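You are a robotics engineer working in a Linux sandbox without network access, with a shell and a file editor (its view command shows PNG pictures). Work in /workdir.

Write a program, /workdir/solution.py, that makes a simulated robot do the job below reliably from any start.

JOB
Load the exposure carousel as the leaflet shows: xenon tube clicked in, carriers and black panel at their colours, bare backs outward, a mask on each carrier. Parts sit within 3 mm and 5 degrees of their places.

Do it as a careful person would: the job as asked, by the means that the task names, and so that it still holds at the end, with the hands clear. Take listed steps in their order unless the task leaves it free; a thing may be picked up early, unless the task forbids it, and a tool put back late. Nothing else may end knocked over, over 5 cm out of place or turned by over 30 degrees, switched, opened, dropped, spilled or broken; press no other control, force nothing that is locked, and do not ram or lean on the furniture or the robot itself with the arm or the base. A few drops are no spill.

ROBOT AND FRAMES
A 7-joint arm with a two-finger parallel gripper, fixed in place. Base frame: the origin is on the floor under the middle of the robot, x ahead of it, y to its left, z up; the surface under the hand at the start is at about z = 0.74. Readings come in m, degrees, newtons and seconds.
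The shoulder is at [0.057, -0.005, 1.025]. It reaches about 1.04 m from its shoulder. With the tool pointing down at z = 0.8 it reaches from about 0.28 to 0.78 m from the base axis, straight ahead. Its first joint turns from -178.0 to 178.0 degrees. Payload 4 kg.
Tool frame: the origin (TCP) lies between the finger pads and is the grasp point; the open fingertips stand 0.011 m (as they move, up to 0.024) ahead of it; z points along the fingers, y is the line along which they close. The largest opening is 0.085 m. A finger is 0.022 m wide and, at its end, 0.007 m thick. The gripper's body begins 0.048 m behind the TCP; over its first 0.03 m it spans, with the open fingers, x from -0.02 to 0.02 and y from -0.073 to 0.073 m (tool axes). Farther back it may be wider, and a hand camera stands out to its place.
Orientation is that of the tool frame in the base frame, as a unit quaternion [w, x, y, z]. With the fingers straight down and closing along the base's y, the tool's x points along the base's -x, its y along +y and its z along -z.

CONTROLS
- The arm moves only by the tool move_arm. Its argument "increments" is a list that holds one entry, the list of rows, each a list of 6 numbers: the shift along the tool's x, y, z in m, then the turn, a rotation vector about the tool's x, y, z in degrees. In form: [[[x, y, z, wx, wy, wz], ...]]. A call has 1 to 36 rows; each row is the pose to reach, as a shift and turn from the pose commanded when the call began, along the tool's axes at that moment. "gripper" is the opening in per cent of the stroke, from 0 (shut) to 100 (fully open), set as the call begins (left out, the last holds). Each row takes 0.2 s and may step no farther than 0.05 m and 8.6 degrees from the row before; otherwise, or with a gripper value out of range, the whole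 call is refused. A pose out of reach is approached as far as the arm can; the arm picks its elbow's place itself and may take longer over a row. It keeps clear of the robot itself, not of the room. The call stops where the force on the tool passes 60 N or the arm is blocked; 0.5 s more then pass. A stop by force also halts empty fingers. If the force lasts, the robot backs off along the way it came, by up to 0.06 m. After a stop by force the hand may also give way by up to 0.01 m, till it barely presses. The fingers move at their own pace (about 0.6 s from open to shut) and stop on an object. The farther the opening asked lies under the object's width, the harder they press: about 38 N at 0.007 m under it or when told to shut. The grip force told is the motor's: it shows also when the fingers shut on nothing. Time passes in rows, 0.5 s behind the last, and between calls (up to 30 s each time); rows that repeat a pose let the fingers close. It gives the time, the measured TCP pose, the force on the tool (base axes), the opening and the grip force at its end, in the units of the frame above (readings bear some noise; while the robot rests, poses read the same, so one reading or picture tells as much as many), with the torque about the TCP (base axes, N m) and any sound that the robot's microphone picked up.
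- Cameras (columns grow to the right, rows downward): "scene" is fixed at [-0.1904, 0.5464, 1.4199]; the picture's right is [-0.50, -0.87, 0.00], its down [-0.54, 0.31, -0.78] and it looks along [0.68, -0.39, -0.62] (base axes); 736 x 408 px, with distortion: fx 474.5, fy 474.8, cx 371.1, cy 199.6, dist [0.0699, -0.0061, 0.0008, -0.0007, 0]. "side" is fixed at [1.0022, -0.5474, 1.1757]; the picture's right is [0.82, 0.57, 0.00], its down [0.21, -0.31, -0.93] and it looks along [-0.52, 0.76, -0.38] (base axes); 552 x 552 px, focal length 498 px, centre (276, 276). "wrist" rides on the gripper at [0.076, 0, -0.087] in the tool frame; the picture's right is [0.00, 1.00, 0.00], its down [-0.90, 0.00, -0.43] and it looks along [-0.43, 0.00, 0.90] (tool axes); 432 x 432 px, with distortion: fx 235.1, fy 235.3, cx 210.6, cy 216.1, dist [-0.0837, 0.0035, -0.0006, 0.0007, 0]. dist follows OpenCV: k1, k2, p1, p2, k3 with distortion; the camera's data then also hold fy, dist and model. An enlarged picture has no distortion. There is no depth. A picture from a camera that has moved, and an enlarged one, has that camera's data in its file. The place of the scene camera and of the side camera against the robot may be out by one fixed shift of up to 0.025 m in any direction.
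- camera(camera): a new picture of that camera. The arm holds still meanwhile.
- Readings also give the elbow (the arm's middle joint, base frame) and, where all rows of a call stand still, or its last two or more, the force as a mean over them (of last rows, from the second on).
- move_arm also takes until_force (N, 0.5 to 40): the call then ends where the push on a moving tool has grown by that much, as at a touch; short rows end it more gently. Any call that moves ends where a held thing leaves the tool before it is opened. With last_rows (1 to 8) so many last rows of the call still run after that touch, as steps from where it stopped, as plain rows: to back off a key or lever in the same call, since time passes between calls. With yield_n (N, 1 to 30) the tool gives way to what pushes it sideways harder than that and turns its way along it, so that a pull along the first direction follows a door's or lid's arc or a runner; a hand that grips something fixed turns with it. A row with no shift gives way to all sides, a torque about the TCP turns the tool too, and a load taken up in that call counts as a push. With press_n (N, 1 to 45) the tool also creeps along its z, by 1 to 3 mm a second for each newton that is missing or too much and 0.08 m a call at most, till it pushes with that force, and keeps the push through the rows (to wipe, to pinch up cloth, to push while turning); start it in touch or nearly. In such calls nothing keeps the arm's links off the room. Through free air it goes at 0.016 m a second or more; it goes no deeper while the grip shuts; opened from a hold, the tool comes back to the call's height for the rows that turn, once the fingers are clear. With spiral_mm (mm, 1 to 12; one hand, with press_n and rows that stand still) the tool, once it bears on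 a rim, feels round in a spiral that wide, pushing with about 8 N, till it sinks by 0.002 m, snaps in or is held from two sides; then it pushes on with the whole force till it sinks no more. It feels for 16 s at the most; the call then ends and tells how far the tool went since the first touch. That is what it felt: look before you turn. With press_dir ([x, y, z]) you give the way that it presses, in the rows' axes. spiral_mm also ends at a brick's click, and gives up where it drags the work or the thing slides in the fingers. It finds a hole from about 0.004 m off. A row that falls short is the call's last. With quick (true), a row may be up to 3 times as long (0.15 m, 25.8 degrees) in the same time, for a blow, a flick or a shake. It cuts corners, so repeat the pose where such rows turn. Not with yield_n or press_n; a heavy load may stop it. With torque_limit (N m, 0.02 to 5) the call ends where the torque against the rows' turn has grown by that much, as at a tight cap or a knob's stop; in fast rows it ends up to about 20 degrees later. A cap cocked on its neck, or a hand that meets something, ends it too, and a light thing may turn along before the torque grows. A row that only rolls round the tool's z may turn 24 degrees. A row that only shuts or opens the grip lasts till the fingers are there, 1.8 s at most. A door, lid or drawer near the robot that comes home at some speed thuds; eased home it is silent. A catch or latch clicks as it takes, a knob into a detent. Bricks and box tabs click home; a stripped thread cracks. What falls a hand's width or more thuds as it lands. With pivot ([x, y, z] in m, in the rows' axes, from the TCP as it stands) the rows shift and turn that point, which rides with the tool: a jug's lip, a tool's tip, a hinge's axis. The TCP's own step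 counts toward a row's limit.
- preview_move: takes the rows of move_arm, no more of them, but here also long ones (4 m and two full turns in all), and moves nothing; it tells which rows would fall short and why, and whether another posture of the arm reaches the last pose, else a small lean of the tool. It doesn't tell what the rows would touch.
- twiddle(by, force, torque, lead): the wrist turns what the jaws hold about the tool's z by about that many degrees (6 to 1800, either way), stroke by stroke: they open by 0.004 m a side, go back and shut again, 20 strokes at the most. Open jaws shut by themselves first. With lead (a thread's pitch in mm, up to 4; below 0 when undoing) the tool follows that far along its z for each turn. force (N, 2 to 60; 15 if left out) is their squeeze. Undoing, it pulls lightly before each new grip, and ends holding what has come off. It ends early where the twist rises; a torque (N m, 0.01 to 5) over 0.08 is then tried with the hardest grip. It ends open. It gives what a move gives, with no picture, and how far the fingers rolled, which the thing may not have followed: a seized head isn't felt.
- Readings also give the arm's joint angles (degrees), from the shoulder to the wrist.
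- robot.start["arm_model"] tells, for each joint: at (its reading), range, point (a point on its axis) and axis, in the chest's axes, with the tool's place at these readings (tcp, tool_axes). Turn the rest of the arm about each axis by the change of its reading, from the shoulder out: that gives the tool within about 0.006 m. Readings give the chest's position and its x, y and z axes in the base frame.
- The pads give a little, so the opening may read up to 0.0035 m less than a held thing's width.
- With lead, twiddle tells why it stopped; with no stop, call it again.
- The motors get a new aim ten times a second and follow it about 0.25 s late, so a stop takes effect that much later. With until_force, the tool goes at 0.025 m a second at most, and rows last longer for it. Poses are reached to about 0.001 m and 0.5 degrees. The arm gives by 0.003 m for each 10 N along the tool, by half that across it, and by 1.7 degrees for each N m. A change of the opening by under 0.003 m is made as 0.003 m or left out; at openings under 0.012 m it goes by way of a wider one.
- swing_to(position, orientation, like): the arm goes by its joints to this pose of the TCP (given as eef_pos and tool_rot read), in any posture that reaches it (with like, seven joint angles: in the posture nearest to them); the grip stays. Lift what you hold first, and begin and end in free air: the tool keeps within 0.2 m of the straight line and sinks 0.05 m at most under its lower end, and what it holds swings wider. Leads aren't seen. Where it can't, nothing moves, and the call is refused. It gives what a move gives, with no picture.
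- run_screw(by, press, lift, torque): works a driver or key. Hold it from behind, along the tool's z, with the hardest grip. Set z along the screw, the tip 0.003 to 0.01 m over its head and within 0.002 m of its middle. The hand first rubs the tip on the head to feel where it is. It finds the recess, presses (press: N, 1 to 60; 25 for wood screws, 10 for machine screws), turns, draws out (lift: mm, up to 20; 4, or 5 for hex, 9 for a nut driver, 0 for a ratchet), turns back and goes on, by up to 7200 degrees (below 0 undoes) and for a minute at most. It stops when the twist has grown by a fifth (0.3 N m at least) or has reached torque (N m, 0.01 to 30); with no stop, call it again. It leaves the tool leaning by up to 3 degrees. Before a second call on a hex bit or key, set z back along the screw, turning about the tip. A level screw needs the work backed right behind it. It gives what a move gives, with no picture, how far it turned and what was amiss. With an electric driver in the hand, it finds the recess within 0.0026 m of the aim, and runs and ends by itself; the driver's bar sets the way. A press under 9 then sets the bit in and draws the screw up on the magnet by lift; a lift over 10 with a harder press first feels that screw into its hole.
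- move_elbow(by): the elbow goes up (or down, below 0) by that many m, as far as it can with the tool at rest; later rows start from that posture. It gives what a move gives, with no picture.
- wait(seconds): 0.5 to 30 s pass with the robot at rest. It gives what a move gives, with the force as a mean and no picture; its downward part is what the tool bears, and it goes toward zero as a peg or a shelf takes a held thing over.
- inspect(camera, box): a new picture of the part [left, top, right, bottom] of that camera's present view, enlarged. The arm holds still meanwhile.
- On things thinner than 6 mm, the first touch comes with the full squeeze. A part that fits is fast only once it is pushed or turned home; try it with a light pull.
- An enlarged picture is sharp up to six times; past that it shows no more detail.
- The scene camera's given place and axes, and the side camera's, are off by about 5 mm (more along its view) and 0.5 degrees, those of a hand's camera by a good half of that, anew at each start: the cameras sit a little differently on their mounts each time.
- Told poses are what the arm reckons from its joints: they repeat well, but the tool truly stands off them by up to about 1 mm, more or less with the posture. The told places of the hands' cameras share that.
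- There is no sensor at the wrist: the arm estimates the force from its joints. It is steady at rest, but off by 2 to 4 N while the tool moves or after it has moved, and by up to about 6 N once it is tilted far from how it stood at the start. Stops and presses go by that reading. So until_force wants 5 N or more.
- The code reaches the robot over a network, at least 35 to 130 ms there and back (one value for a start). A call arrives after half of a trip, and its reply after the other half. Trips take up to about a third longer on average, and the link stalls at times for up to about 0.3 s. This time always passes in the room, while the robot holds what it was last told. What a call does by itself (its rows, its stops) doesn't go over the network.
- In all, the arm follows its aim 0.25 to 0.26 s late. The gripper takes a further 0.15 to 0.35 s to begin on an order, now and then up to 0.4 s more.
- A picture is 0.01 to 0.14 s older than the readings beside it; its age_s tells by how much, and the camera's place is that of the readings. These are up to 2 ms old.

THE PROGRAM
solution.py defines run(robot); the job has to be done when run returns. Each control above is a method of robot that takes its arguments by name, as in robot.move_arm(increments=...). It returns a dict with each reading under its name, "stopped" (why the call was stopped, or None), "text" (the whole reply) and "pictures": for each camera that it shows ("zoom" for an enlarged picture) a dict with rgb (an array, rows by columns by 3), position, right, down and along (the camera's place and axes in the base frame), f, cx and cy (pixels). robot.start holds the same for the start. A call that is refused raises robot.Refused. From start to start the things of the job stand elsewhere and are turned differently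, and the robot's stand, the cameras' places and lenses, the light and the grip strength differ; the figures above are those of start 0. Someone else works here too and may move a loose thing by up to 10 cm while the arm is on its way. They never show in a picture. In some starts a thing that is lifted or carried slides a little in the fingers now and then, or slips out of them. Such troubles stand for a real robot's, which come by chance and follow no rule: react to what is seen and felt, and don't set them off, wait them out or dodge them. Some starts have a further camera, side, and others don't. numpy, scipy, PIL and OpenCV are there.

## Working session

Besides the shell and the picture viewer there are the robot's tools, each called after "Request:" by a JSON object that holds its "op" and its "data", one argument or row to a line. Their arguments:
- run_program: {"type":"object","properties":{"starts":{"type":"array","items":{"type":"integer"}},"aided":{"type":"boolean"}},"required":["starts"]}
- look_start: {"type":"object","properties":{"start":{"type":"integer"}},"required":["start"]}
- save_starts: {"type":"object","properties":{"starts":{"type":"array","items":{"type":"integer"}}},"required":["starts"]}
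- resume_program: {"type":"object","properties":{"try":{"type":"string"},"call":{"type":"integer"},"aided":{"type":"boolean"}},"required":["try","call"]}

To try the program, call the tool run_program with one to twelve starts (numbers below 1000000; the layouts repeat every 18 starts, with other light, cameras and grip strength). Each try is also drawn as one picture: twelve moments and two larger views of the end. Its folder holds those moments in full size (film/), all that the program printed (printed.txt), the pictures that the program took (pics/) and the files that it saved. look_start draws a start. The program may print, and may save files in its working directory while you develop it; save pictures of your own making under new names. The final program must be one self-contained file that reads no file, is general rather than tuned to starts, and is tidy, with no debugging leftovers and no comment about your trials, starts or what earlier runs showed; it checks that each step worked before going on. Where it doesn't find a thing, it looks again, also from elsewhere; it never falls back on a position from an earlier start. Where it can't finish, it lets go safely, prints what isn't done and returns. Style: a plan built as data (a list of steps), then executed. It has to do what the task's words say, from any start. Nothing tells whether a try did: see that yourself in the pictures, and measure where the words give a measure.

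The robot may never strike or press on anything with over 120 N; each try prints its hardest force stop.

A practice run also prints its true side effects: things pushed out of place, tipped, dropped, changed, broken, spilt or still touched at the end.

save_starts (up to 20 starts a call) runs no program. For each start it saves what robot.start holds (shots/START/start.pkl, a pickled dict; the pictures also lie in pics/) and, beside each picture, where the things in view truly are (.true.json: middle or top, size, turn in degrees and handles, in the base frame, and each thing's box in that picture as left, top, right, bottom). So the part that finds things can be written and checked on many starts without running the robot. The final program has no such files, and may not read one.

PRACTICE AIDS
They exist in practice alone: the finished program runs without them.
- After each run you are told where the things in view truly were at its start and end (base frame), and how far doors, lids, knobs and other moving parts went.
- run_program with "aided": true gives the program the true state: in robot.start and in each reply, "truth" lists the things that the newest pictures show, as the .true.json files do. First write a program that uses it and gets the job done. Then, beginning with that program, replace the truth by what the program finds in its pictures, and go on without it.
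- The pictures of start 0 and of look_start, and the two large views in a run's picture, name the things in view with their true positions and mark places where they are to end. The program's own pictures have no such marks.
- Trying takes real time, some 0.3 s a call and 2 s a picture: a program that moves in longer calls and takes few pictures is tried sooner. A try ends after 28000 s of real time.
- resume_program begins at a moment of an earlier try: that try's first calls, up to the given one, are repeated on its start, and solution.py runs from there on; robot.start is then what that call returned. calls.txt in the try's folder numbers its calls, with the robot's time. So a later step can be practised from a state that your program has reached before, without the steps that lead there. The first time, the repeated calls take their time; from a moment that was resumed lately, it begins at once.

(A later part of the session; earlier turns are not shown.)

```bash
cd /workdir && cat src/e_find.py src/f_bench.py
```

```text
# ---------------------------------------------------------------- finding

def ramp(values, zero, one):
    return np.clip((values - zero) / (one - zero), 0, 1)


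def surround(bright, size):
    """The brightness with all dark spots under that many pixels filled in."""
    return cv2.morphologyEx(bright, cv2.MORPH_CLOSE, np.ones((int(size) | 1,) * 2, np.uint8)) + 0.01


def cue(view, name):
    """How much each pixel looks like the named part: 0 to 1, or NaN where the hand is in the way."""
    colours = view.balanced()
    r, g, b = np.moveaxis(colours + 0.02, -1, 0)
    bright, grey = colours.max(axis=2), ramp(np.abs(tint(colours)), 0.24, 0.14)
    scale = view.focal / (view.eye[2] - TABLE_Z)
    if name in ("mask", "black"):
        likeness = ramp(bright / np.minimum(surround(bright, 0.075 * scale), 1), 0.75, 0.5) * grey
        if name == "mask":
            likeness = np.maximum(likeness, ramp(b / r, 1.05, 1.11) * ramp(bright, 1.15, 1.0) * grey)
    elif name == "cylinder":
        likeness = ramp(1 - r / g, 0.015, 0.055) * ramp(b / g, 1.03, 1.0) * grey
    elif name == "tube":
        ground = cv2.medianBlur(np.clip(100 * bright, 0, 255).astype(np.uint8), int(0.05 * scale) | 1) / 100 + 0.1
        likeness = ramp((bright + 0.1) / ground, 1.05, 1.2) * grey
    elif name == "cover":
        ground = surround(bright, 0.014 * scale)
        likeness = ramp(bright / ground, 0.85, 0.55) * ramp(ground, 0.4, 0.6)
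    else:
        likeness = ramp(unlikeness(colours)[..., COLOURS.index(name)], 0.5, 0.25) * ramp(np.abs(tint(colours)), *((0.27, 0.37) if name == "blue" else (0.15, 0.22)))
    return np.pad(np.where(view.uncovered(), likeness, np.nan), 1, constant_values=np.nan).astype(np.float32)


class Evidence:
    """What several views show of one kind of part."""

    def __init__(self, views, name, floor=None):
        self.views, self.cues, self.floor = views, [cue(view, name) for view in views], floor

    def readings(self, points):
        for view, likeness in zip(self.views, self.cues):
            pixels = np.clip(view.project(points) + 1.5, 0, np.array(likeness.shape[::-1]) - 1).astype(int)
            yield view, likeness[pixels[..., 1], pixels[..., 0]]

    def lay(self, stencil, frames):
        """Lay a stencil at each pose. For each view: the points, which of them count, and the likeness there."""
        points, first, second = stencil[:, :3], stencil[:, 6:9], stencil[:, 9:12]
        placed = points @ frames[:, :3, :3].transpose(0, 2, 1) + frames[:, None, :3, 3]
        for view, values in self.readings(placed):
            eyes = np.einsum("nij,ni->nj", frames[:, :3, :3], view.eye - frames[:, :3, 3])
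            counts = (eyes @ first.T > np.sum(points * first, axis=1)) != (eyes @ second.T > np.sum(points * second, axis=1))
            yield view, placed, counts, values

    def match(self, stencil, frames):
        """For each pose: the likeness within the part's outline less that just round it, over the views."""
        stencil, scores = stencil[stencil[:, 12] != 0], []
        for _, _, counts, values in self.lay(stencil, frames):
            seen = counts & ~np.isnan(values)
            inside, outside = (np.where(seen & side, values, 0).sum(axis=1) / np.maximum((seen & side).sum(axis=1), 1)
                               for side in (stencil[:, 12] > 0, stencil[:, 12] < 0))
            scores.append(np.where(seen.sum(axis=1) > 0.8 * counts.sum(axis=1), inside - outside, np.nan))
        return np.nansum(scores, axis=0) / np.maximum(np.sum(~np.isnan(scores), axis=0), 2)

    def trace(self, stencil, frames, blur):
        """For each pose: the share of the part's outline that has an edge within about blur of it."""
        stencil, found, seen, whole = stencil[stencil[:, 12] == 0], 0.0, 0, 0
        ahead = 1e-3 * stencil[:, 3:6] @ frames[:, :3, :3].transpose(0, 2, 1)
        for view, placed, counts, values in self.lay(stencil, frames):
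            rows, columns = np.nonzero(counts & ~np.isnan(values))
            points = placed[rows, columns]
            pixels = view.project(points)
            runs = np.rint(np.angle(on_plane(view.project(points + ahead[rows, columns]) - pixels)) * 8 / np.pi).astype(int) % 8
            gaps = view.edge_gaps[runs, (pixels[:, 1] + 0.5).astype(int), (pixels[:, 0] + 0.5).astype(int)]
            found += np.bincount(rows, 1 / (1 + (gaps * view.depth(points) / view.focal / blur) ** 2), len(frames))
            seen, whole = seen + np.bincount(rows, minlength=len(frames)), np.maximum(whole, counts.sum(axis=1))
        return found / np.maximum(seen, 2 * whole + 1)

    def fits(self, kind, frames, blur):
        """How well each pose explains the views, by colour and by edges, while it neither sinks in nor floats."""
        shells = kind.shell[::7] @ frames[:, :3, :3].transpose(0, 2, 1) + frames[:, None, :3, 3]
        sunk = (self.floor(shells, -0.004) - shells[..., 2]).max(axis=1)
        afloat = (shells[..., 2] - self.floor(shells, 0.0, PLATE + SLOT_TOP)).min(axis=1)
        share = 0.5 if kind in (CARRIER, CYLINDER) else 0.25
        return (share * self.match(kind.stencil, frames) + (1 - share) * self.trace(kind.stencil, frames, blur)
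                - 20 * np.maximum(0, sunk - 0.001) - 0.2 * ramp(afloat, 0.003, 0.02))

    def blobs(self, centre, radius, levels, count):
        """The points on the levels where the likeness stands out most in all views."""
        ticks, reliefs = np.arange(-radius, radius, 0.003), []
        grid = np.stack(np.meshgrid(centre[0] + ticks, centre[1] + ticks, levels, indexing="ij"), axis=-1)
        for layer in np.moveaxis(grid, 2, 0):
            values = np.array([values for _, values in self.readings(layer)])
            agreed = np.where(np.sum(~np.isnan(values), axis=0) >= 2, np.nan_to_num(values, nan=1.0).min(axis=0), 0)
            reliefs.append(cv2.GaussianBlur(agreed, (0, 0), 4) - cv2.GaussianBlur(agreed, (0, 0), 10))
        relief = np.stack(reliefs, axis=-1)
        peaks = (relief == maximum_filter(relief, (7, 7, 3))) & (relief > 0.01)
        return grid[peaks][np.argsort(-relief[peaks])[:count]]


def climb(score, frames, pivot, freedom, rounds=14, brood=12):
    """Improve each of many poses by ever smaller random shifts and turns about its pivot."""
    dice = np.random.default_rng(0)
    scores = score(frames)
    for size in np.geomspace(1, 0.12, rounds):
        steps = dice.normal(size=(len(frames) * brood, 6)) * freedom * size
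        young = np.repeat(frames, brood, axis=0)
        middles = young[:, :3, :3] @ pivot + young[:, :3, 3]
        young[:, :3, :3] = Rotation.from_rotvec(steps[:, 3:]).as_matrix() @ young[:, :3, :3]
        young[:, :3, 3] = middles + steps[:, :3] - young[:, :3, :3] @ pivot
        tried = score(young).reshape(-1, brood)
        best = np.arange(len(frames)) * brood + tried.argmax(axis=1)
        better = tried.max(axis=1) > scores
        frames[better], scores[better] = young[best[better]], tried.max(axis=1)[better]
    return frames, scores


def distinct(frames, scores, points, apart):
    """(score, pose) pairs, best first, without those that put the points close to where a better one has them."""
    places, kept = np.array([carry(frame, points).ravel() for frame in frames]), []
    for i in np.argsort(-scores):
        if (np.linalg.norm(places[kept] - places[i], axis=1) > apart).all():
            kept.append(i)
    return [(scores[i], frames[i]) for i in kept]


SLIDE = np.array([0.005, 0.005, 0, 0, 0, 0.3])
TUMBLE = np.array([0.004, 0.004, 0.004, 0.25, 0.25, 0.25])


def seek_standing(evidence, kind, centre, radius, floor):
    """Candidates for a part that stands on the given level."""
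    def score(frames):
        return evidence.match(HEAD_STENCIL if kind is CARRIER else kind.stencil, frames)

    spots = evidence.blobs(centre, radius, [floor + kind.pivot[2]], 100)
    if not len(spots):
        return []
    if kind.round:
        ways_to_stand = np.array([standing(offset, yaw) for offset in lattice(0.013, 0.013, 0.003) for yaw in (0, 15, 30)])
    else:
        ways_to_stand = np.array([turn("z", yaw) @ shift(x) for yaw in range(0, 180, 15) for x in (-0.014, 0, 0.014)])
    frames = np.array([shift(*spot[:2], floor) @ ways_to_stand for spot in spots])
    scores = np.array([score(row) for row in frames])
    best = np.argsort(-scores.max(axis=1))[:20, None]
    frames = frames[best, np.argsort(-scores[best[:, 0]], axis=1)[:, :3]].reshape(-1, 4, 4)
    return distinct(*climb(score, frames, kind.pivot, SLIDE / (1 + kind.round)), kind.pivot, 0.025)


def lookalikes(kind):
    """Changes of a pose that leave much of the part's look as it is: swings about its pivot, and turns end for end."""
    swings = [shift(*kind.pivot) @ turn("x", angle) @ shift(*-kind.pivot) for angle in range(0, 360, 6)]
    swaps = [shift(z=share * kind.height) @ turn("x", 180) for share in np.arange(0.7, 1.31, 0.05)]
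    return np.array([change @ turn("z", angle) for change in swings + swaps for angle in (0, 90, 180)])


def refine(evidence, kind, frames):
    """Candidates from rough poses of a part that may lie any way."""
    middle, frames, ends = kind.height / 2 * UP, np.array(frames), kind.box[0] * (0, 1 - kind.round, 1)
    for blur, size, pivot, count in ((0.004, 1.0, kind.pivot, 40), (0.002, 0.6, kind.pivot, 30), (0.0015, 0.25, middle, 20),
                                     (0.001, 0.08, middle, 20)):
        found = distinct(*climb(lambda f: evidence.fits(kind, f, blur), frames, pivot, TUMBLE * size), ends, 0.006)[:count]
        if size > 0.5:
            others = np.vstack([frame @ lookalikes(kind) for _, frame in found[:6]])
            found += distinct(others, evidence.fits(kind, others, blur), ends, 0.012)[:20]
        frames = np.array([frame for _, frame in found])
    return found


def seek_fallen(evidence, kind, centre, radius):
    """Rough poses of a part that may lie, lean or stand any way."""
    leans = [turn("x", a) @ turn("z", b) for a in (0, 25, 55, 75, 90, 105, 125) for b in ((0,) if kind.round else (0, 90, 180))]
    poses = np.array([turn("z", yaw) @ lean @ shift(z=-spot) for yaw in range(0, 360, 15) for lean in leans for spot in kind.spots])
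    seeds = []
    for spot in evidence.blobs(centre, radius, TABLE_Z + np.arange(0.007, kind.height + 0.03, 0.012), 50):
        frames = shift(*spot) @ poses
        seeds += list(frames[np.argsort(-evidence.fits(kind, frames, 0.005))[:6]])
    spots = np.array([shift(*spot) for spot in lattice(radius, radius, 0.008) + [*centre[:2], TABLE_Z]])
    for rest in [turn("x", angle) for angle in kind.rests]:
        rest = shift(z=-carry(rest, kind.shell)[:, 2].min()) @ rest
        yaws = [0] if kind.round and abs(rest[2, 2]) > 0.5 else range(0, 180 if kind.reversible else 360, 12)
        frames = np.array([spots @ turn("z", yaw) @ rest for yaw in yaws])
        scores = np.array([evidence.trace(kind.stencil, row, 0.004) for row in frames])
        seeds += list(frames.reshape(-1, 4, 4)[np.argsort(-scores.ravel())[:30]])
    return seeds


def right_way(view, part, frame):
    """Whether the view shows a carrier's head and bare back where the pose has them."""
    frames = [frame @ flip @ turn("z", yaw) for flip in (np.eye(4), shift(z=CARRIER.height) @ turn("x", 180)) for yaw in (0, 180)]
    scores = Evidence([view], part.name).match(CARRIER.stencil, np.array(frames))
    return scores[0] > scores.max() - 0.03


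def fit_rack(carriers):
    """The rack's pose from carriers that stand in it, or None."""
    found, places = on_plane([frame[:3, 3] for frame in carriers]), on_plane(RACK_PLACES)
    best, most = None, 3
    for frame, place, flip in product(carriers, places, (1, -1)):
        spin = flip * on_plane(frame[:3, 0])
        gaps = np.abs(on_plane(frame[:3, 3]) + spin * (places - place) - found[:, None])
        hit = gaps.min(axis=1) < 0.022
        if hit.sum() > most:
            (centre, spin), *_ = np.linalg.lstsq(np.vander(places[gaps.argmin(axis=1)[hit]], 2, True), found[hit], rcond=None)
            best, most = standing((centre.real, centre.imag, TABLE_Z + PLATE), np.degrees(np.angle(spin))), hit.sum()
    return best


# ---------------------------------------------------------------- what is where, and how to move it

@dataclass(eq=False)
class Step:
    """One part goes to its seat."""
    part: str
    slot: str = None            # the colour of its slot; None is the centre
    seat: float = 0.0           # the height of its foot over the plate at the end
    mouth: float = 0.0          # and where it enters its guide
    failures: int = 0

    def __str__(self):
        return f"{self.part} to the {self.slot} slot" if self.slot else f"{self.part} to the centre"


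@dataclass(eq=False)
class Place:
    """A pose in which a part may be put down."""
    frame: np.ndarray
    cost: float = 0.0
    mouth: float = 0.0          # how far above it the part enters a guide
    guide: tuple = None         # outline and pose of what to aim by
    final: bool = False


@dataclass(eq=False)
class Grip:
    part: Part
    flip: np.ndarray            # the end of the part that counts as its top
    hold: np.ndarray            # the tool's pose in the frame of the part
    pads: np.ndarray            # the frame of the pinch
    width: float
    opening: float
    cost: float


@dataclass(eq=False)
class Move:
    grip: Grip
    place: Place
    release: float              # how far above its place the part is let go
    cost: float


RELEASE_GAP = 0.007
DETOUR = 22                     # the cost of putting a part down on the way


def crowding(gap):
    """The cost of a small gap between the hand and other things."""
    return np.inf if gap < -0.003 else max(0.0, 0.006 - gap) * 1000 + 40 * (gap < 0.0008)


def within(corners, points):
    """Which points lie over the area that the corners span."""
    return Delaunay(np.array(corners)[:, :2]).find_simplex(points[..., :2]) >= 0


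def headroom(things, body, places):
    """How high the TCP must be at each place for body (points about it) to clear the things, however it is turned."""
    spread = np.abs(on_plane(body))
    order = np.argsort(spread)
    under = np.minimum.accumulate(body[order[::-1], 2])[::-1]
    heights = np.full(len(places), CARRY_Z - under[0])
    for top in np.arange(things[:, 2].max(), CARRY_Z - BERTH, -0.004):
        gaps = cKDTree(things[things[:, 2] > top - 0.004, :2]).query(places[:, :2], distance_upper_bound=0.3)[0]
        heights = np.maximum(heights, top + BERTH - np.interp(gaps - BERTH, spread[order], under, right=1.0))
    return heights


def pocket_outline(eye):
    return np.vstack([rectangle(SLOT_HALF[0] - inset, SLOT_HALF[1] - inset, SLOT_TOP, 12, 5) for inset in (0, 0.0025)])


def socket_outline(eye):
    return np.vstack([circle(radius, SOCKET_TOP, 30) for radius in (0.010, SOCKET_RADIUS)])


class Bench:
    """The carousel, the rack and the parts, and the moves that the arm can make among them."""

    def __init__(self, arm):
< truncated lines 291-312 >
...lf, points, margin=0.0):
        """Which points lie over the carousel or the rack."""
        return ((np.abs(on_plane(points - self.carousel[:3, 3])) < PLATE_RADIUS + margin)
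                | (np.abs(carry(inverse(self.rack), points)[..., :2]) < np.array(RACK_HALF) + margin).all(axis=-1))

    def ground(self, front=-RACK_HALF[1]):
        """Points that span the area known to be bench, with the rack counted from that line backward."""
        rack = carry(self.rack, list(product((-RACK_HALF[0], RACK_HALF[0]), (front, RACK_HALF[1]), [0])))
        return np.vstack([*self.stood, rack, carry(self.carousel, circle(PLATE_RADIUS, 0, 24)[:, :3])])

    def floor(self, points, margin, fixtures=PLATE):
        return TABLE_Z + fixtures * self.on_fixture(points, margin)

    def set_flat(self, kind, frame):
        """The pose flat on the floor that is nearest to the given one."""
        pivot = carry(frame, kind.pivot)
        axis = max(np.vstack([frame[:3, :3].T, -frame[:3, :3].T]), key=lambda axis: axis[2])
        hinge = unit(np.cross(axis, UP)) * np.radians(angle_between(axis, UP))
        flat = shift(*pivot) @ twist(np.r_[0, 0, 0, hinge]) @ shift(*-pivot) @ frame
        shell = carry(flat, kind.shell)
        return shift(z=(self.floor(shell, -0.004) - shell[:, 2]).max()) @ flat

    def could_be(self, part, frame):
        """Whether a pose is neither that of another such part nor inside of something."""
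        middle = carry(frame, part.kind.height / 2 * UP)
        others = [other for other in self.parts if other.name == part.name and other.frame is not None]
        local = carry(inverse(frame), self.obstacles(part))
        inside = (np.abs(local - part.kind.box[0].mean(axis=0)) < np.diff(part.kind.box[0], axis=0) / 2 - 0.003).all(axis=1)
        if part.kind.round:
            inside &= np.abs(np.abs(on_plane(local)) / part.kind.half[0] - 0.68) < 0.1
        return inside.sum() < 6 and all(length(other.middle() - middle) > 0.012 for other in others)

    def beat(self, first):
        """Spots from which to search the bench, the nearest to the first one first."""
        spots = lattice(0.66, 0.66, 0.23) + first
        ground = np.vstack([self.ground() + 0.13 * heading(angle) for angle in range(0, 360, 45)])
        spots = spots[within(ground, spots) & (np.abs(on_plane(spots - self.arm.shoulder)) < 0.85)]
        return [first, *sorted(spots, key=lambda spot: length(spot - first))]

    def obstacles(self, but=None):
        disc = lattice(PLATE_RADIUS, PLATE_RADIUS, 0.007)
        holder, socket = box_shell(*SLOT_HALF, SLOT_TOP), round_shell(SOCKET_RADIUS, SOCKET_TOP)
        points = [carry(self.carousel, disc[np.linalg.norm(disc, axis=1) < PLATE_RADIUS]),
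                  carry(self.carousel, round_shell(PLATE_RADIUS, 0)), carry(self.rack, lattice(*RACK_HALF, 0.007)),
                  carry(self.carousel, socket), carry(self.rack @ shift(*RACK_TUBE), socket)]
        points += [carry(frame, holder) for frame in [*map(self.slot, COLOURS), *self.pockets()]]
        return np.vstack(points + [part.shell() for part in self.parts if part is not but and part.frame is not None])

    def seats(self, step):
        kind = KINDS[step.part]
        base = self.slot(step.slot) if step.slot else self.carousel
        guide = (carousel_outline, self.carousel)
        if kind is MASK:
            guide = (carrier_outline, next(part.frame for part in self.parts if part.name == step.slot))
        yaws = range(0, 360, 15) if kind.round else (0, 180) if kind is MASK else (0,)
        return [Place(base @ standing((0, 0, step.seat), yaw), 0, step.mouth - step.seat, guide, True) for yaw in yaws]

    def free_places(self, part, rest, spin=30):
        """Places on the bare bench for a part that lies as rest has it, the roomiest first."""
        shell = carry(rest, part.kind.shell)
        rest, half = shift(*-shell.mean(axis=0)[:2], -shell[:, 2].min()) @ rest, np.ptp(shell[:, :2], axis=0) / 2
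        things = cKDTree(self.obstacles(part)[:, :2])
        spots = lattice(0.45, 0.45, 0.015) + [*self.carousel[:2, 3], TABLE_Z]
        spots = spots[within(self.ground(), spots) & (things.query(spots[:, :2])[0] > half.min() + 0.01)]
        places = []
        for yaw in range(0, 360, spin):
            room = things.query((spots[:, None] + carry(turn("z", yaw), lattice(*half, 0.012)))[..., :2])[0].min(axis=1)
            roomy = distinct([standing(spot, yaw) @ rest for spot in spots], room, (0, 0, 0), 0.035)
            places += [Place(frame, DETOUR + 150 * max(0.0, 0.04 - room)) for room, frame in roomy[:10] if room > 0.011]
        return sorted(places, key=lambda place: place.cost)

    def stands(self, part):
        """Places where a part can wait upright for a better grip."""
        if part.kind is TUBE:
            socket = self.rack @ shift(*RACK_TUBE)
            return [Place(socket @ turn("z", yaw), DETOUR, SOCKET_TOP, (socket_outline, socket)) for yaw in range(0, 360, 15)]
        if part.kind is CARRIER:
            return [Place(pocket @ turn("z", yaw), DETOUR, SLOT_TOP, (pocket_outline, pocket))
                    for pocket in self.pockets() for yaw in (0, 180) if self.has_room(part, pocket, 0.004)]
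        return self.free_places(part, np.eye(4))

    def niches(self, part, step):
        """Poses in its guides, at any depth, in which a lost part may have come to rest."""
        places = [place for place in self.seats(step) + self.stands(part) if place.guide]
        places = places[::24 if part.kind.round else 1]
        return [shift(z=height) @ place.frame for place in places for height in np.arange(0, place.mouth - 0.005, 0.012)]

    def seat_at(self, part, step):
        """The pose of the step's seat if the part has come to rest in it, else None."""
        ends = [(0, 0, 0), (0, 0, part.kind.height)] + [(0, 0.02, 0)] * (not part.kind.round)
        for flip, seat in product(part.kind.flips, self.seats(step)):
            if np.linalg.norm(carry(part.frame @ flip, ends) - carry(seat.frame, ends), axis=1).max() < 0.005:
                return seat.frame
        return None

    def beds(self, part):
        """Places where a fallen part can be laid, on any of its sides, so that a slanted hand can stand it up."""
        kind, things, places = part.kind, self.obstacles(part), []
        for pads, width, _ in list(kind.pinches(True))[::3 if kind.round else 1]:
            for place in self.free_places(part, turn("y", -90) @ inverse(pads), 15):
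                tool = place.frame @ grip_frame(pads, width, -45)
                place.cost += self.arm.strain(shift(z=0.04) @ tool)
                if np.isfinite(place.cost) and clearance(tool, width + RELEASE_GAP, things) > 0.002:
                    places.append(place)
        return places

    def has_room(self, part, frame, margin):
        """Whether nothing is in the way of a carrier that is to stand in a holder."""
        local = carry(inverse(frame), self.obstacles(part))
        low, high = part.kind.box[0] + [(-margin, -margin, SLOT_TOP + 0.002), (margin, margin, margin)]
        return not ((local > low) & (local < high)).all(axis=1).any()

    def route(self, part, body, start, end):
        """The TCP's corners for carrying a part low and well over the bench, round tall things where it can, else over."""
        ground = self.ground(front=-0.008)
        stops = np.array(list(product(np.arange(-0.539, 0.9, 0.022), np.arange(-0.66, 0.66, 0.022), [0.0])))
        stops = carry(self.rack, stops)[:, :2]
        stops = stops[np.abs(on_plane(stops - start[:2])) + np.abs(on_plane(stops - end[:2])) < length((end - start)[:2]) + 0.14]
        stops = np.vstack([start[:2], end[:2], stops[within([*ground, start, end], stops)]])
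        low, cell = stops.min(axis=0), 0.004
        grid = np.stack(np.meshgrid(*[np.arange(a, b + 2 * cell, cell) for a, b in zip(low, stops.max(axis=0))], indexing="ij"), axis=-1)
        needed = headroom(self.obstacles(part), body, grid.reshape(-1, 2)).reshape(grid.shape[:2])
        outside = ~within(ground, grid)
        lengths, heights, astray = np.abs(on_plane(stops[:, None] - stops)), 0.0, 0.0
        for share in np.linspace(0, 1, 50):
            cells = tuple(np.rint((stops[:, None] + share * (stops - stops[:, None]) - low) / cell).astype(int).T)
            heights, astray = np.maximum(heights, needed[cells].T), astray + outside[cells].T / 50
        costs = np.where(lengths < 0.3, lengths * (1 + 60 * (heights - needed.min()) + 4 * astray) + 0.03, np.inf)
        toward_end, path = dijkstra(costs, indices=1, return_predecessors=True)[1], [0]
        while path[-1] != 1:
            path.append(toward_end[path[-1]])
        levels = np.r_[start[2], heights[path[:-1], path[1:]], end[2]]
        levels = np.minimum(np.maximum.accumulate(levels), np.maximum.accumulate(levels[::-1])[::-1])
        levels[-2] = max(levels[-2:])
        return np.array([(*stops[stop], level) for i, level in enumerate(levels[1:-1]) for stop in path[i:i + 2]])

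    def grips(self, part):
        """The ways to take a part from where it is."""
        kind, things = part.kind, self.obstacles(part)
        things = things[np.abs(on_plane(things - part.middle())) < 0.3]
        for flip, (pads, width, cost), tilt in product(kind.flips, kind.pinches(part.upright()), np.arange(-180, 180, 7.5)):
            start, hold = part.frame @ flip, grip_frame(pads, width, tilt)
            tool = start @ hold
            if slant(tool) > 62 or clearance(hold, width + 0.008, kind.shell) < 0.003:
                continue
            cost += slant(tool) / 20 + abs(tilt) / 20 + self.arm.strain(tool)
            cost += max(self.arm.strain(shift(z=0.04) @ tool), self.arm.strain(tool @ shift(z=-0.04)))
            if not np.isfinite(cost):
                continue
            bite = PAD * abs(tool[2, 2]) + 0.011 * abs(tool[2, 0])
            options = []
            for back, gap in product((0.0, bite - 0.005, bite - 0.0026), (0.016, RELEASE_GAP)):
                eased = shift(z=back) @ tool
                room = min(clearance(eased, width + gap, things), lowest(eased, width) - TABLE_Z)
                options.append((crowding(room) + 700 * back + (gap < 0.01), back, gap))
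                if room > 0.006:
                    break
            extra, back, gap = min(options)
            if np.isfinite(extra):
                yield Grip(part, flip, inverse(start) @ shift(z=back) @ tool, pads, width, width + gap, cost + extra)

    def best_move(self, grips, places, best=None):
        """The cheapest pair of a grip and a place, unless the given move is cheaper."""
        least = min((place.cost for place in places), default=np.inf)
        things = {part: self.obstacles(part) for part in {grip.part for grip in grips}}
        for grip, place in product(sorted(grips, key=lambda grip: grip.cost), places):
            limit = best.cost if best else np.inf
            if grip.cost + least >= limit:
                break
            tool = place.frame @ grip.hold
            if slant(tool) > 62:
                continue
            cost = grip.cost + place.cost + slant(tool) / 20 + self.arm.strain(shift(z=place.mouth + 0.015) @ tool)
            slides = place.final and grip.part.kind is MASK
            for release in np.arange(0.024, 0.075, 0.006) if slides else (0.0,):
                if cost + 150 * release >= limit:
                    break
                last = shift(z=release) @ tool
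                room = min(clearance(last, grip.width + RELEASE_GAP, things[grip.part]), lowest(last, grip.width) - TABLE_Z)
                total = cost + 150 * release + crowding(room)
                if total < limit:
                    best, limit = Move(grip, place, release, total), total
        return best

    def cheapest(self, parts, step, halts):
        """The first move of the cheapest way to the step's seat, with the cost of the whole way, or None.

        halts make the places where a part may be put down on the way, those nearest to the end first.
        """
        grips = {part: list(self.grips(part)) for part in parts}
        seats = [seat for seat in self.seats(step) if step.part not in COLOURS or self.has_room(parts[0], seat.frame, 0.001)]
        move = self.best_move(sum(grips.values(), []), seats)
        for level, part in product(range(len(halts)), parts):
            places = halts[level](part) if seats and grips[part] and (not move or move.cost > DETOUR * (level + 1)) else []
            for _ in range(8):
                first = self.best_move(grips[part], places, move)
                if first is move:
                    break
                places.remove(first.place)
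                rest = self.supposing({part: first.place.frame}, [part], step, halts[:level])
                if rest and (not move or first.cost + rest.cost < move.cost):
                    move = replace(first, cost=first.cost + rest.cost)
                    if rest.cost < DETOUR * (level + 1):
                        break
        return move

    def supposing(self, frames, *task):
        """What cheapest would give if some parts were elsewhere."""
        before = {part: part.frame for part in frames}
        for part in frames:
            part.frame = frames[part]
        move = self.cheapest(*task)
        for part in frames:
            part.frame = before[part]
        return move

    def clearing(self, part, step):
        """A move that takes a loaded carrier back to the rack, if without one or two of them a fallen part can be got at."""
        masked = [other.step.slot for other in self.parts if other.kind is MASK and other.step]
        near = [other for other in self.parts if other.kind is CARRIER and other.step and other.name not in masked
                and length(other.middle() - part.middle()) < 0.16]
        near.sort(key=lambda other: length(other.middle() - part.middle()))
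        for group in [*combinations(near[:4], 1), *combinations(near[:4], 2), *combinations(near[:4], 3)]:
            if self.supposing(dict.fromkeys(group), [part], step, (self.stands, self.beds)):
                return self.best_move(list(self.grips(group[0])), self.stands(group[0]))
        return None

    def next_move(self, step):
        """The next move for a step. A part that has fallen onto a fixture goes before its fellows."""
        parts = [part for part in self.loose(step.part) if part.frame is not None]
        if not parts:
            raise Trouble(f"the {step.part} is not in sight")
        halts = (self.stands, self.beds)
        for part in [part for part in parts if self.on_fixture(part.middle(), 0.04) and len(parts) > 1]:
            move = self.cheapest([part], step, halts) or self.clearing(part, step)
            if move:
                return move
        move = self.cheapest(parts, step, halts) or self.clearing(parts[0], step)
        if not move:
            raise Trouble(f"no grip gets at the {step.part}")
        return move
```

```bash
cd /workdir && cat src/g_job.py
```

```text
# ---------------------------------------------------------------- the hand camera

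class Camera:
    """Takes enlarged pictures of chosen points."""

    def __init__(self, robot, arm):
        self.robot, self.arm = robot, arm
        self.lens = robot.start["pictures"]["wrist"]
        self.size = self.lens["rgb"].shape[0]
        self.mount = np.eye(4)

    def pixels(self, tool, points):
        """Where points show in the whole picture, and how far off they are."""
        local = (carry(inverse(tool), points) - CAMERA_AT) @ CAMERA_AXES.T
        flat = np.clip(local[:, :2] / np.maximum(local[:, 2:], 1e-3), -1.3, 1.3)
        bent = flat * (1 + self.lens["dist"][0] * np.sum(flat ** 2, axis=1, keepdims=True))
        return bent * self.lens["f"] + [self.lens["cx"], self.lens["cy"]], local[:, 2]

    def zoom(self, box):
        picture = self.robot.inspect(camera="wrist", box=[int(edge) for edge in box])["pictures"]["zoom"]
        return View(picture, self.mount, [(self.arm.tool, hand_boxes(self.arm.opening)[:-2])])

    def look(self, points, margin):
        pixels, depths = self.pixels(self.arm.tool, points)
        half = np.ptp(pixels, axis=0).max() / 2 + margin / max(depths.min(), 0.05) * self.lens["f"]
        half = np.clip(half, self.size / 12, self.size / 2)
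        middle = np.clip((pixels.min(axis=0) + pixels.max(axis=0)) / 2, half, self.size - half)
        return self.zoom(np.r_[middle - half, middle + half])

    def pose_at(self, eye, yaw, tilt):
        """The tool's pose that brings the camera to eye, or as near to it as the arm safely can."""
        turned = pointing_down(yaw, tilt)
        return self.arm.raised(shift(*eye - turned[:3, :3] @ CAMERA_AT) @ turned, TRAVEL_Z)

    def look_from(self, eye, points, margin):
        """Bring the camera to eye, turned in the handiest way that shows the points, and look."""
        def cost(tool):
            pixels = self.pixels(tool, points)[0] / self.size
            blind = np.mean(((pixels < 0.04) | (pixels > (0.96, 0.62))).any(axis=1))
            return (20 * blind + 60 * length(carry(tool, CAMERA_AT) - eye) + min(self.arm.strain(tool), 50)
                    + angle_between(tool[:3, 0], self.arm.tool[:3, 0]) / 90 + slant(tool) / 30)

        self.arm.travel(min((self.pose_at(eye, yaw, tilt) for yaw in range(0, 360, 20) for tilt in (0, 12, 24)), key=cost))
        return self.look(points, margin)

    def look_round(self, points, margin, first, offset, height):
        """Four pictures of the points, from four sides."""
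        spot = points.mean(axis=0)
        azimuth = bearing(spot - self.arm.shoulder) + first
        return [self.look_from([*(spot + offset * heading(azimuth + side))[:2], TABLE_Z + height], points, margin)
                for side in (0, 90, 180, 270)]

    def overlook(self, azimuth, radius, height=0.5):
        """A wide picture from high above, that far out from the shoulder."""
        eye = [*(self.arm.shoulder + radius * heading(azimuth))[:2], TABLE_Z + height]
        self.arm.travel(self.pose_at(eye, azimuth, 25), TABLE_Z + 0.3)
        return self.zoom(np.array([0.17, 0.0, 0.83, 0.66]) * self.size)


# ---------------------------------------------------------------- the job

CALIBRATION = [  # the camera's yaw, height, setback and sidestep, and the tool's tilt
    (-120, 0.27, 0.02, 0.0, 0), (-120, 0.38, 0.10, 0.05, 0), (-40, 0.27, -0.03, 0.0, 25), (-40, 0.26, 0.09, -0.04, 0),
    (40, 0.38, 0.03, 0.0, 10), (40, 0.26, 0.08, 0.04, 0), (120, 0.27, 0.02, 0.0, 0), (120, 0.30, 0.10, -0.05, 0)]
SURVEYS = [  # azimuth from the carousel and distance from the shoulder
    [(42, 0.38), (30, 0.50), (18, 0.36), (5, 0.50), (-8, 0.36), (-20, 0.52), (-31, 0.36), (-43, 0.48)],
    [(-55, 0.40), (-36, 0.56), (-20, 0.30), (-10, 0.58), (8, 0.30), (22, 0.58), (34, 0.30), (52, 0.48)]]
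NUDGES = [[(0, 0)], [(0, 0), (0, 1.2), (0, -1.2)], [(1.5, 0), (-1.5, 0), (0, 2.2), (0, -2.2), (2.8, 0), (-2.8, 0)]]
SEARCH_RADIUS = 0.18
TRIES, GOES = 7, 3      # moves in one go at a step, and goes at it


class Job:
    def __init__(self, robot):
        self.robot, self.arm = robot, Arm(robot)
        self.camera, self.bench = Camera(robot, self.arm), Bench(self.arm)
        self.held = None        # the pose of the held part in the tool's frame
        self.dismissed = []     # names and places of things that a close look did not bear out

    # -------- getting to know the bench

    def find_carousel(self):
        scene = self.robot.start["pictures"]["scene"]
        aim = scene["position"] + scene["along"] * (TABLE_Z - scene["position"][2]) / scene["along"][2]
        for offset, radius in product((0, -22, 22, -44, 44, -66, 66), (0.42, 0.55)):
            view = self.camera.overlook(bearing(aim - self.arm.shoulder) + offset, radius)
            carousel = spot_carousel([view], TABLE_Z + PLATE)
            if carousel is not None and self.measure_carousel(carousel):
                return
        raise Trouble("the carousel is not in sight")

    def measure_carousel(self, carousel):
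        """Look at it from all round; that also shows how the camera sits on the hand."""
        centre, views = carousel[:3, 3], []
        for yaw, height, setback, sidestep, tilt in CALIBRATION:
            yaw += bearing(centre - self.arm.shoulder)
            eye = centre + height * UP + setback * heading(yaw) + sidestep * heading(yaw + 90)
            self.arm.travel(self.camera.pose_at(eye, yaw, tilt))
            self.robot.wait(seconds=0.5)
            views.append(self.camera.look(carry(carousel, round_shell(PLATE_RADIUS, 0)), 0.01))
        carousel, mount, agreed = calibrate(views, carousel)
        labels, mismatch = name_colours([colour_at(views, carry(carousel, label_points(i))) for i in range(7)])
        if agreed < 0.7 or mismatch > 0.6:
            return False
        self.bench.carousel, self.bench.labels, self.camera.mount = carousel, labels, mount
        return True

    def find_rack(self, views):
        """Find the rack by its coloured carriers; the black panel and the tube have the other places."""
        bench, level = self.bench, TABLE_Z + PLATE
        found = {name: seek_standing(Evidence(views, name), CARRIER, bench.carousel[:3, 3], 0.6, level)[:1] for name in HUES}
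        found = {name: best[0][1] for name, best in found.items() if best and best[0][0] > 0.5}
        bench.rack = fit_rack(list(found.values()))
        if bench.rack is None:
            return False
        pockets = bench.pockets()
        for name, frame in found.items():
            gaps = [length(pocket[:3, 3] - frame[:3, 3]) for pocket in pockets]
            if min(gaps) < 0.015:
                bench.loose(name)[0].frame = pockets.pop(int(np.argmin(gaps)))
        black = Evidence(views, "black").match(HEAD_STENCIL, np.array(pockets))
        bench.loose("black")[0].frame = pockets[black.argmax()]
        bench.loose("tube")[0].frame = bench.rack @ shift(*RACK_TUBE)
        return True

    def take_stock(self):
        """Look the bench over, if need be from other places too, for the rack and the parts that stand about."""
        bench, views = self.bench, []
        azimuth = bearing(bench.carousel[:3, 3] - self.arm.shoulder)
        for survey in SURVEYS:
            views += [self.camera.overlook(azimuth + offset, radius) for offset, radius in survey]
            if bench.rack is not None or self.find_rack(views):
                for name in ("cylinder", "cover", "mask"):
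                    self.find_standing(name, views)
            if all(part.frame is not None for part in bench.parts):
                return
        if bench.rack is None:
            raise Trouble("the rack is not in sight")

    def find_standing(self, name, views):
        bench, kind = self.bench, KINDS[name]
        for score, frame in seek_standing(Evidence(views, name), kind, bench.carousel[:3, 3], 0.55, TABLE_Z):
            middle = carry(frame, kind.height / 2 * UP)
            taken = any(length(middle - part.middle()) < 0.025 for part in bench.parts if part.frame is not None)
            if bench.lost(name) and score > (0.35 if kind is CYLINDER else 0.5) and not (taken or bench.on_fixture(middle, 0.005)):
                bench.lost(name)[0].frame = frame
                bench.stood.append(middle)

    def candidates(self, part, views, seeds):
        """Scores and poses for a lost part, best first. Lying flat counts for a pose, and having led nowhere against it."""
        bench, kind, evidence = self.bench, part.kind, Evidence(views, part.name, self.bench.floor)
        found = [(score, kind.rolled_level(frame)) for score, frame in refine(evidence, kind, seeds)]
        flat = np.array([bench.set_flat(kind, frame) for _, frame in found])
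        flat, scores = climb(lambda frames: evidence.fits(kind, frames, 0.001), flat, kind.pivot, SLIDE / 4)
        ranked = []
        for score, frame in [*found, *zip(scores + 0.03, flat)]:
            middle = carry(frame, kind.height / 2 * UP)
            letdowns = sum(name == part.name and length(place - middle) < 0.02 for name, place in self.dismissed)
            if bench.could_be(part, frame):
                ranked.append((score - 0.04 * letdowns, frame))
        return sorted(ranked, key=lambda candidate: -candidate[0])

    def search(self, part, step):
        """Look for a lost part: first round where it was last, then farther and farther off."""
        bench, kind, best = self.bench, part.kind, (part.kind.sure - 0.07, None)
        for spot in bench.beat(part.last if part.last is not None else bench.carousel[:3, 3] - PLATE * UP):
            views = self.camera.look_round(circle(SEARCH_RADIUS, TABLE_Z + 0.02, 12, spot)[:, :3], 0.0, 45, 0.10, 0.34)
            seeds = seek_fallen(Evidence(views, part.name, bench.floor), kind, spot, SEARCH_RADIUS)
            found = self.candidates(part, views, seeds + bench.niches(part, step))
            leads = distinct([frame for _, frame in found], np.array([score for score, _ in found]), kind.height / 2 * UP, 0.05)
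            for _, lead in [lead for lead in leads[:3] if lead[0] > kind.sure - 0.16]:
                close = self.camera.look_round(carry(lead, kind.shell), 0.025, 0, 0.13, 0.28)
                near = [frame for _, frame in found if length(frame[:3, 3] - lead[:3, 3]) < 0.07]
                best = max([best] + self.candidates(part, close + views[::2], near * 3)[:1], key=lambda candidate: candidate[0])
                if best[0] > kind.sure:
                    break
            if best[0] > kind.sure:
                break
        part.frame = best[1]

    # -------- taking a part

    def approach(self, grip, height):
        """The grip's pose drawn back along the fingers until the hand is that high over the part."""
        tool = grip.part.frame @ grip.hold
        return tool @ shift(z=(grip.part.shell()[:, 2].max() + height - lowest(tool, grip.width)) / tool[2, 2])

    def examine(self, grip):
        """Measure the part from close by, with the hand already turned for the grip."""
        arm, part, kind = self.arm, grip.part, grip.part.kind
        level, views = inverse(part.frame) @ shift(*part.middle()), []
        if part.upright():
            outline, search = kind.outline, ways(0.009, 0.009, yaw=23 if kind is COVER else 0 if kind.round else 10)
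        else:
            outline, search = kind.contour, ways(0.005, 0.005, yaw=4, about=level)
        for over in (True, False):
            tool, shell = self.approach(grip, 0.018), part.shell()
            if over:
                tool = shift(*0.7 * (part.middle() - carry(tool, CAMERA_AT))[:2]) @ tool
            arm.travel(arm.raised(tool, TRAVEL_Z if over else 0))
            views.append(self.camera.look(shell[shell[:, 2] > shell[:, 2].max() - 0.04], 0.015 if over else 0.008))
            frame, support = fit_edges(views, outline, part.frame, search, ways(z=0.0005, about=level))
            if support > 0.3:
                part.frame = frame
        if min(support, fit_edges(views[1:], outline, part.frame, ways(0.002, 0.002, about=level))[1]) <= 0.3:
            raise Astray("it is not where it was seen")

    def pick(self, grip):
        arm, tool, above = self.arm, grip.part.frame @ grip.hold, self.approach(grip, 0.004)
        arm.open(grip.opening)
        arm.line(above)
        arm.settle(above)
        if not arm.line(tool, 0.005, until_force=8) and arm.tool[2, 3] > tool[2, 3] + 0.003:
            arm.line(above)
            raise Astray("something is in the way of the fingers")
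        arm.settle(tool)
        if not arm.close_on(grip.width):
            arm.open(grip.opening)
            arm.line(above)
            raise Astray("the fingers did not close on it")
        self.held, arm.sounds = inverse(grip.hold), ""

    # -------- setting it down

    def bring(self, part, tool):
        """Carry the held part to a pose of the tool, no higher than the things on the way call for."""
        arm, tool = self.arm, self.arm.raised(tool, 0)
        turned = arm.turning(tool)[0]
        body = np.vstack([hand_points(arm.opening), carry(self.held, part.kind.shell)])
        body = np.vstack([body @ turned(share).T for share in np.linspace(0, 1, 7)])
        corners = self.bench.route(part, body, arm.aim[:3, 3], tool[:3, 3])
        arm.rise(corners[0, 2])
        corners[0] = arm.aim[:3, 3]
        if not (arm.thread(corners, tool) and arm.line(tool, 0.02)):
            arm.travel(tool, self.bench.obstacles(part)[:, 2].max() + 2 * BERTH - body[:, 2].min())

    def measure_hold(self, grip, views):
        """Find how the part sits in the fingers, taking it to have slid no more than the views call for."""
        kind, fits = grip.part.kind, []
        pads, quarter = grip.pads, (kind.height - kind.holds[0] + PAD) / 4
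        for doubt, drop, x, z, pitch in ((0.0, 0, 0.0015, 0, 0), (0.06, 0, 0.0015, 0.01, 0), (0.08, 3 * quarter, 0.0015, quarter, 0),
                                         (0.12, 0, 0.006, 0.01, 5), (0.14, 3 * quarter, 0.006, quarter, 5),
                                         (0.16, 0, 0.005, 0.005, 12)):
            frame, support = fit_edges(views, kind.outline, self.arm.tool @ self.held @ shift(z=-drop),
                                       ways(x=x, z=z, pitch=pitch, about=pads),
                                       ways(y=0.001, z=0.0005 * (not z), roll=0.5, pitch=0.5 * (not pitch), yaw=1, about=pads))
            fits.append((support - doubt, frame))
        support, frame = max(fits, key=lambda fit: fit[0])
        if support > 0.35:
            self.held = inverse(self.arm.tool) @ frame

    def take_aim(self, move):
        """Look at the held part and at its guide. Returns the pose to go for."""
        arm, place, kind = self.arm, move.place, move.grip.part.kind
        shell = carry(arm.tool @ self.held, kind.shell)
        mouth = carry(shift(z=place.mouth) @ place.frame, kind.shell[kind.shell[:, 2] < 0.001])
        views = [self.camera.look(shell, 0.008),
                 self.camera.look(np.vstack([shell[shell[:, 2] < shell[:, 2].min() + 0.005], mouth]), 0.012)]
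        self.measure_hold(move.grip, views)
        if place.guide is None:
            return place.frame
        outline, base = place.guide
        views[1].blockers.append((arm.tool @ self.held, kind.box))
        seen, support = fit_edges(views[1:], outline, base, ways(0.003, 0.003, yaw=2 * (kind is MASK)))
        return seen @ inverse(base) @ place.frame if support > 0.35 else place.frame

    def lower(self, goal, height, step, force=7):
        """Lower the held part to that height over goal, or until it touches. Returns the height it got to."""
        arm = self.arm
        arm.line(shift(z=height + goal[2, 3] - (arm.aim @ self.held)[2, 3]) @ arm.aim, step, until_force=force)
        return (arm.tool @ self.held)[2, 3] - goal[2, 3]

    def enter(self, goal, move):
        """Try to get the part into its guide and down. If it does not go, draw it out again."""
        arm, mouth = self.arm, move.place.mouth
        entry = shift(z=mouth + 0.004) @ goal @ inverse(self.held)
        if not (arm.line(shift(z=0.005) @ entry, 0.005, until_force=8) and arm.line(entry, 0.005, until_force=8)):
            arm.line(shift(z=0.005) @ arm.aim)
            return False
        arm.settle(entry, self.held[:3, 3])
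        height = self.lower(goal, max(mouth - 0.016, -0.003), 0.002)
        for force in (7, 14):
            if move.release + 0.004 < height < mouth - 0.006:
                height = self.lower(goal, move.release or -0.003, 0.003, force)
        if height < move.release + 0.004 or not move.place.guide:
            return True
        arm.line(entry, 0.01)
        return False

    def put(self, move):
        """Carry the held part to its place, set it in and let go."""
        arm, place, part = self.arm, move.place, move.grip.part
        watch = shift(z=place.mouth + 0.025) @ place.frame @ inverse(self.held)
        if part.kind is MASK and place.final:
            watch = shift(*-0.05 * heading(bearing(watch[:3, 0]))) @ watch
        self.bring(part, watch)
        for nudges in NUDGES:
            goal = self.take_aim(move)
            if any(self.enter(goal @ shift(x / 1000, y / 1000), move) for x, y in nudges):
                break
            arm.line(arm.raised(watch, 0))
        else:
            raise Trouble("it does not go into its guide")
        if part.kind is TUBE and place.final:
            self.click_in(goal)
        arm.open(move.grip.width + RELEASE_GAP)
        part.frame, self.held = goal, None
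        arm.rise(TRAVEL_Z)

    def click_in(self, goal):
        """Push the tube home: first by the grip, then with shut fingers on its cap."""
        arm = self.arm

        def clicked():
            return "snap" in arm.sounds or "click" in arm.sounds

        for force in (14, 22):
            if not clicked():
                self.lower(goal, -0.012, 0.001, force)
        if clicked():
            return
        cap = goal[:3, 3] + TUBE.height * UP
        press = shift(*cap + (fingertip(0) + 0.005) * UP) @ pointing_down(bearing(arm.tool[:3, 0]))
        arm.open(2 * TUBE.half[0] + RELEASE_GAP)
        arm.rise(press[2, 3] + 0.01)
        arm.line(press)
        arm.open(0)
        arm.settle(press)
        arm.line(shift(z=-0.025) @ arm.aim, 0.001, until_force=32)
        for force in (38, 45):
            if not clicked():
                arm.run_rows([arm.aim] * 6, press_n=force)
        arm.rise(press[2, 3] + 0.01)
        if not clicked():
            raise Trouble("the tube did not click")

    def sits_right(self, part, seat):
        """Look, from a second side if need be, whether the part is at that seat, and a carrier the right way round."""
        kind = part.kind
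        outward = bearing(self.arm.tool[:3, 0] if kind.round else seat[:3, 3] - self.bench.carousel[:3, 3])
        for sidestep in (0, 50):
            eye = seat[:3, 3] + 0.07 * heading(outward + sidestep)
            view = self.camera.look_from([*eye[:2], TABLE_Z + 0.28], carry(seat, kind.shell), 0.008)
            frame, support = fit_edges([view], kind.outline, seat, ways(0.003, 0.003, yaw=23 * (kind is COVER)), ways(z=0.0005))
            if support > 0.3 and length(frame[:3, 3] - seat[:3, 3]) < 0.003 and (kind is not CARRIER or right_way(view, part, frame)):
                return True
        return False

    # -------- the steps

    def put_back(self, grip):
        """Empty the hand: a part that is still held goes to a stand, or else is lowered until it touches."""
        arm, part = self.arm, grip.part
        try:
            move = arm.holding and self.bench.best_move([grip], self.bench.stands(part))
            if move:
                self.put(move)
        except Trouble:
            part.lose(arm.tool[:3, 3])
        try:
            if arm.holding:
                spot = self.bench.free_places(part, np.eye(4))[0].frame[:3, 3]
                part.lose(spot)
                self.bring(part, shift(*spot + 0.15 * UP) @ pose(arm.tool[:3, :3]))
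                arm.line(shift(z=-0.16) @ arm.aim, 0.004, until_force=7)
        except Trouble:
            part.lose(arm.tool[:3, 3])
        if arm.holding or arm.squeeze > 3:
            arm.open(arm.opening + RELEASE_GAP)
        self.held = None
        arm.rise(TRAVEL_Z)

    def make(self, move, step):
        """Make one move. After a mishap the hand is emptied, and the part counts as lost unless it was put down."""
        part = move.grip.part
        part.frame, part.step = part.frame @ move.grip.flip, None
        try:
            self.arm.open(STROKE)
            self.examine(move.grip)
            self.pick(move.grip)
            self.put(move)
            if move.place.final:
                if not self.sits_right(part, part.frame):
                    raise Astray("it is not at its seat")
                part.step = step
        except Trouble as trouble:
            print(f"The {part.name}: {trouble}; looking again.")
            if isinstance(trouble, Astray):
                self.dismissed.append((part.name, part.middle()))
                part.lose(part.middle())
            elif isinstance(trouble, Slipped):
                part.lose(self.arm.tool[:3, 3])
            self.put_back(move.grip)

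    def perform(self, step):
        """Bring one part to its seat; after a mishap, look again and go on from what is there."""
        bench = self.bench
        for _ in range(TRIES):
            for part in bench.lost(step.part):
                self.search(part, step)
                seat = None if part.frame is None or part.kind is TUBE else bench.seat_at(part, step)
                if seat is not None and self.sits_right(part, seat):
                    part.frame, part.step = seat, step
                    return
            self.make(bench.next_move(step), step)
            if not bench.open_steps([step]):
                return
        raise Trouble(f"the {step.part} did not get to its seat")

    def execute(self, plan):
        """Work through the open steps. One that fails gets another go, with a fresh look, after the others of its kind."""
        bench = self.bench
        while steps := bench.open_steps(plan):
            step = min((step for step in steps if KINDS[step.part] is KINDS[steps[0].part]), key=lambda step: step.failures)
            for part in bench.loose(step.part):
                if step.failures and part.frame is not None and not part.upright():
                    part.lose(part.middle())
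            try:
                self.perform(step)
            except Trouble:
                step.failures += 1
                if step.failures == GOES:
                    raise

    def review(self):
        """Check the topmost parts once more, and open the steps again that have come undone."""
        for part in self.bench.parts:
            if part.name in ("cover", "black", "mask") and not self.sits_right(part, part.frame):
                part.lose(part.middle())


def make_plan(bench):
    """The leaflet's steps; the slots are filled from the far side toward the rack, which keeps the way clear."""
    def nearness(colour):
        return -length(bench.slot(colour)[:3, 3] - bench.rack[:3, 3])

    return [Step("tube", mouth=SOCKET_TOP),
            Step("cylinder", mouth=RING_TOP),
            Step("cover", seat=CYLINDER.height - COVER_PLUG, mouth=CYLINDER.height),
            *[Step(colour, colour, mouth=SLOT_TOP) for colour in sorted(COLOURS, key=nearness)],
            *[Step("mask", colour, seat=SLOT_TOP, mouth=CARRIER.height) for colour in HUES]]


def run(robot):
    job, plan = Job(robot), []
    try:
        job.find_carousel()
        job.take_stock()
        plan = make_plan(job.bench)
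        job.execute(plan)
        job.review()
        job.execute(plan)
        print("The carousel is loaded.")
    except (Trouble, robot.Refused) as trouble:
        left = "; ".join(map(str, job.bench.open_steps(plan)))
        print(f"Stopped: {trouble}. Not done: {left or 'the loading'}.")
    job.arm.rise(TRAVEL_Z + 0.08)
```

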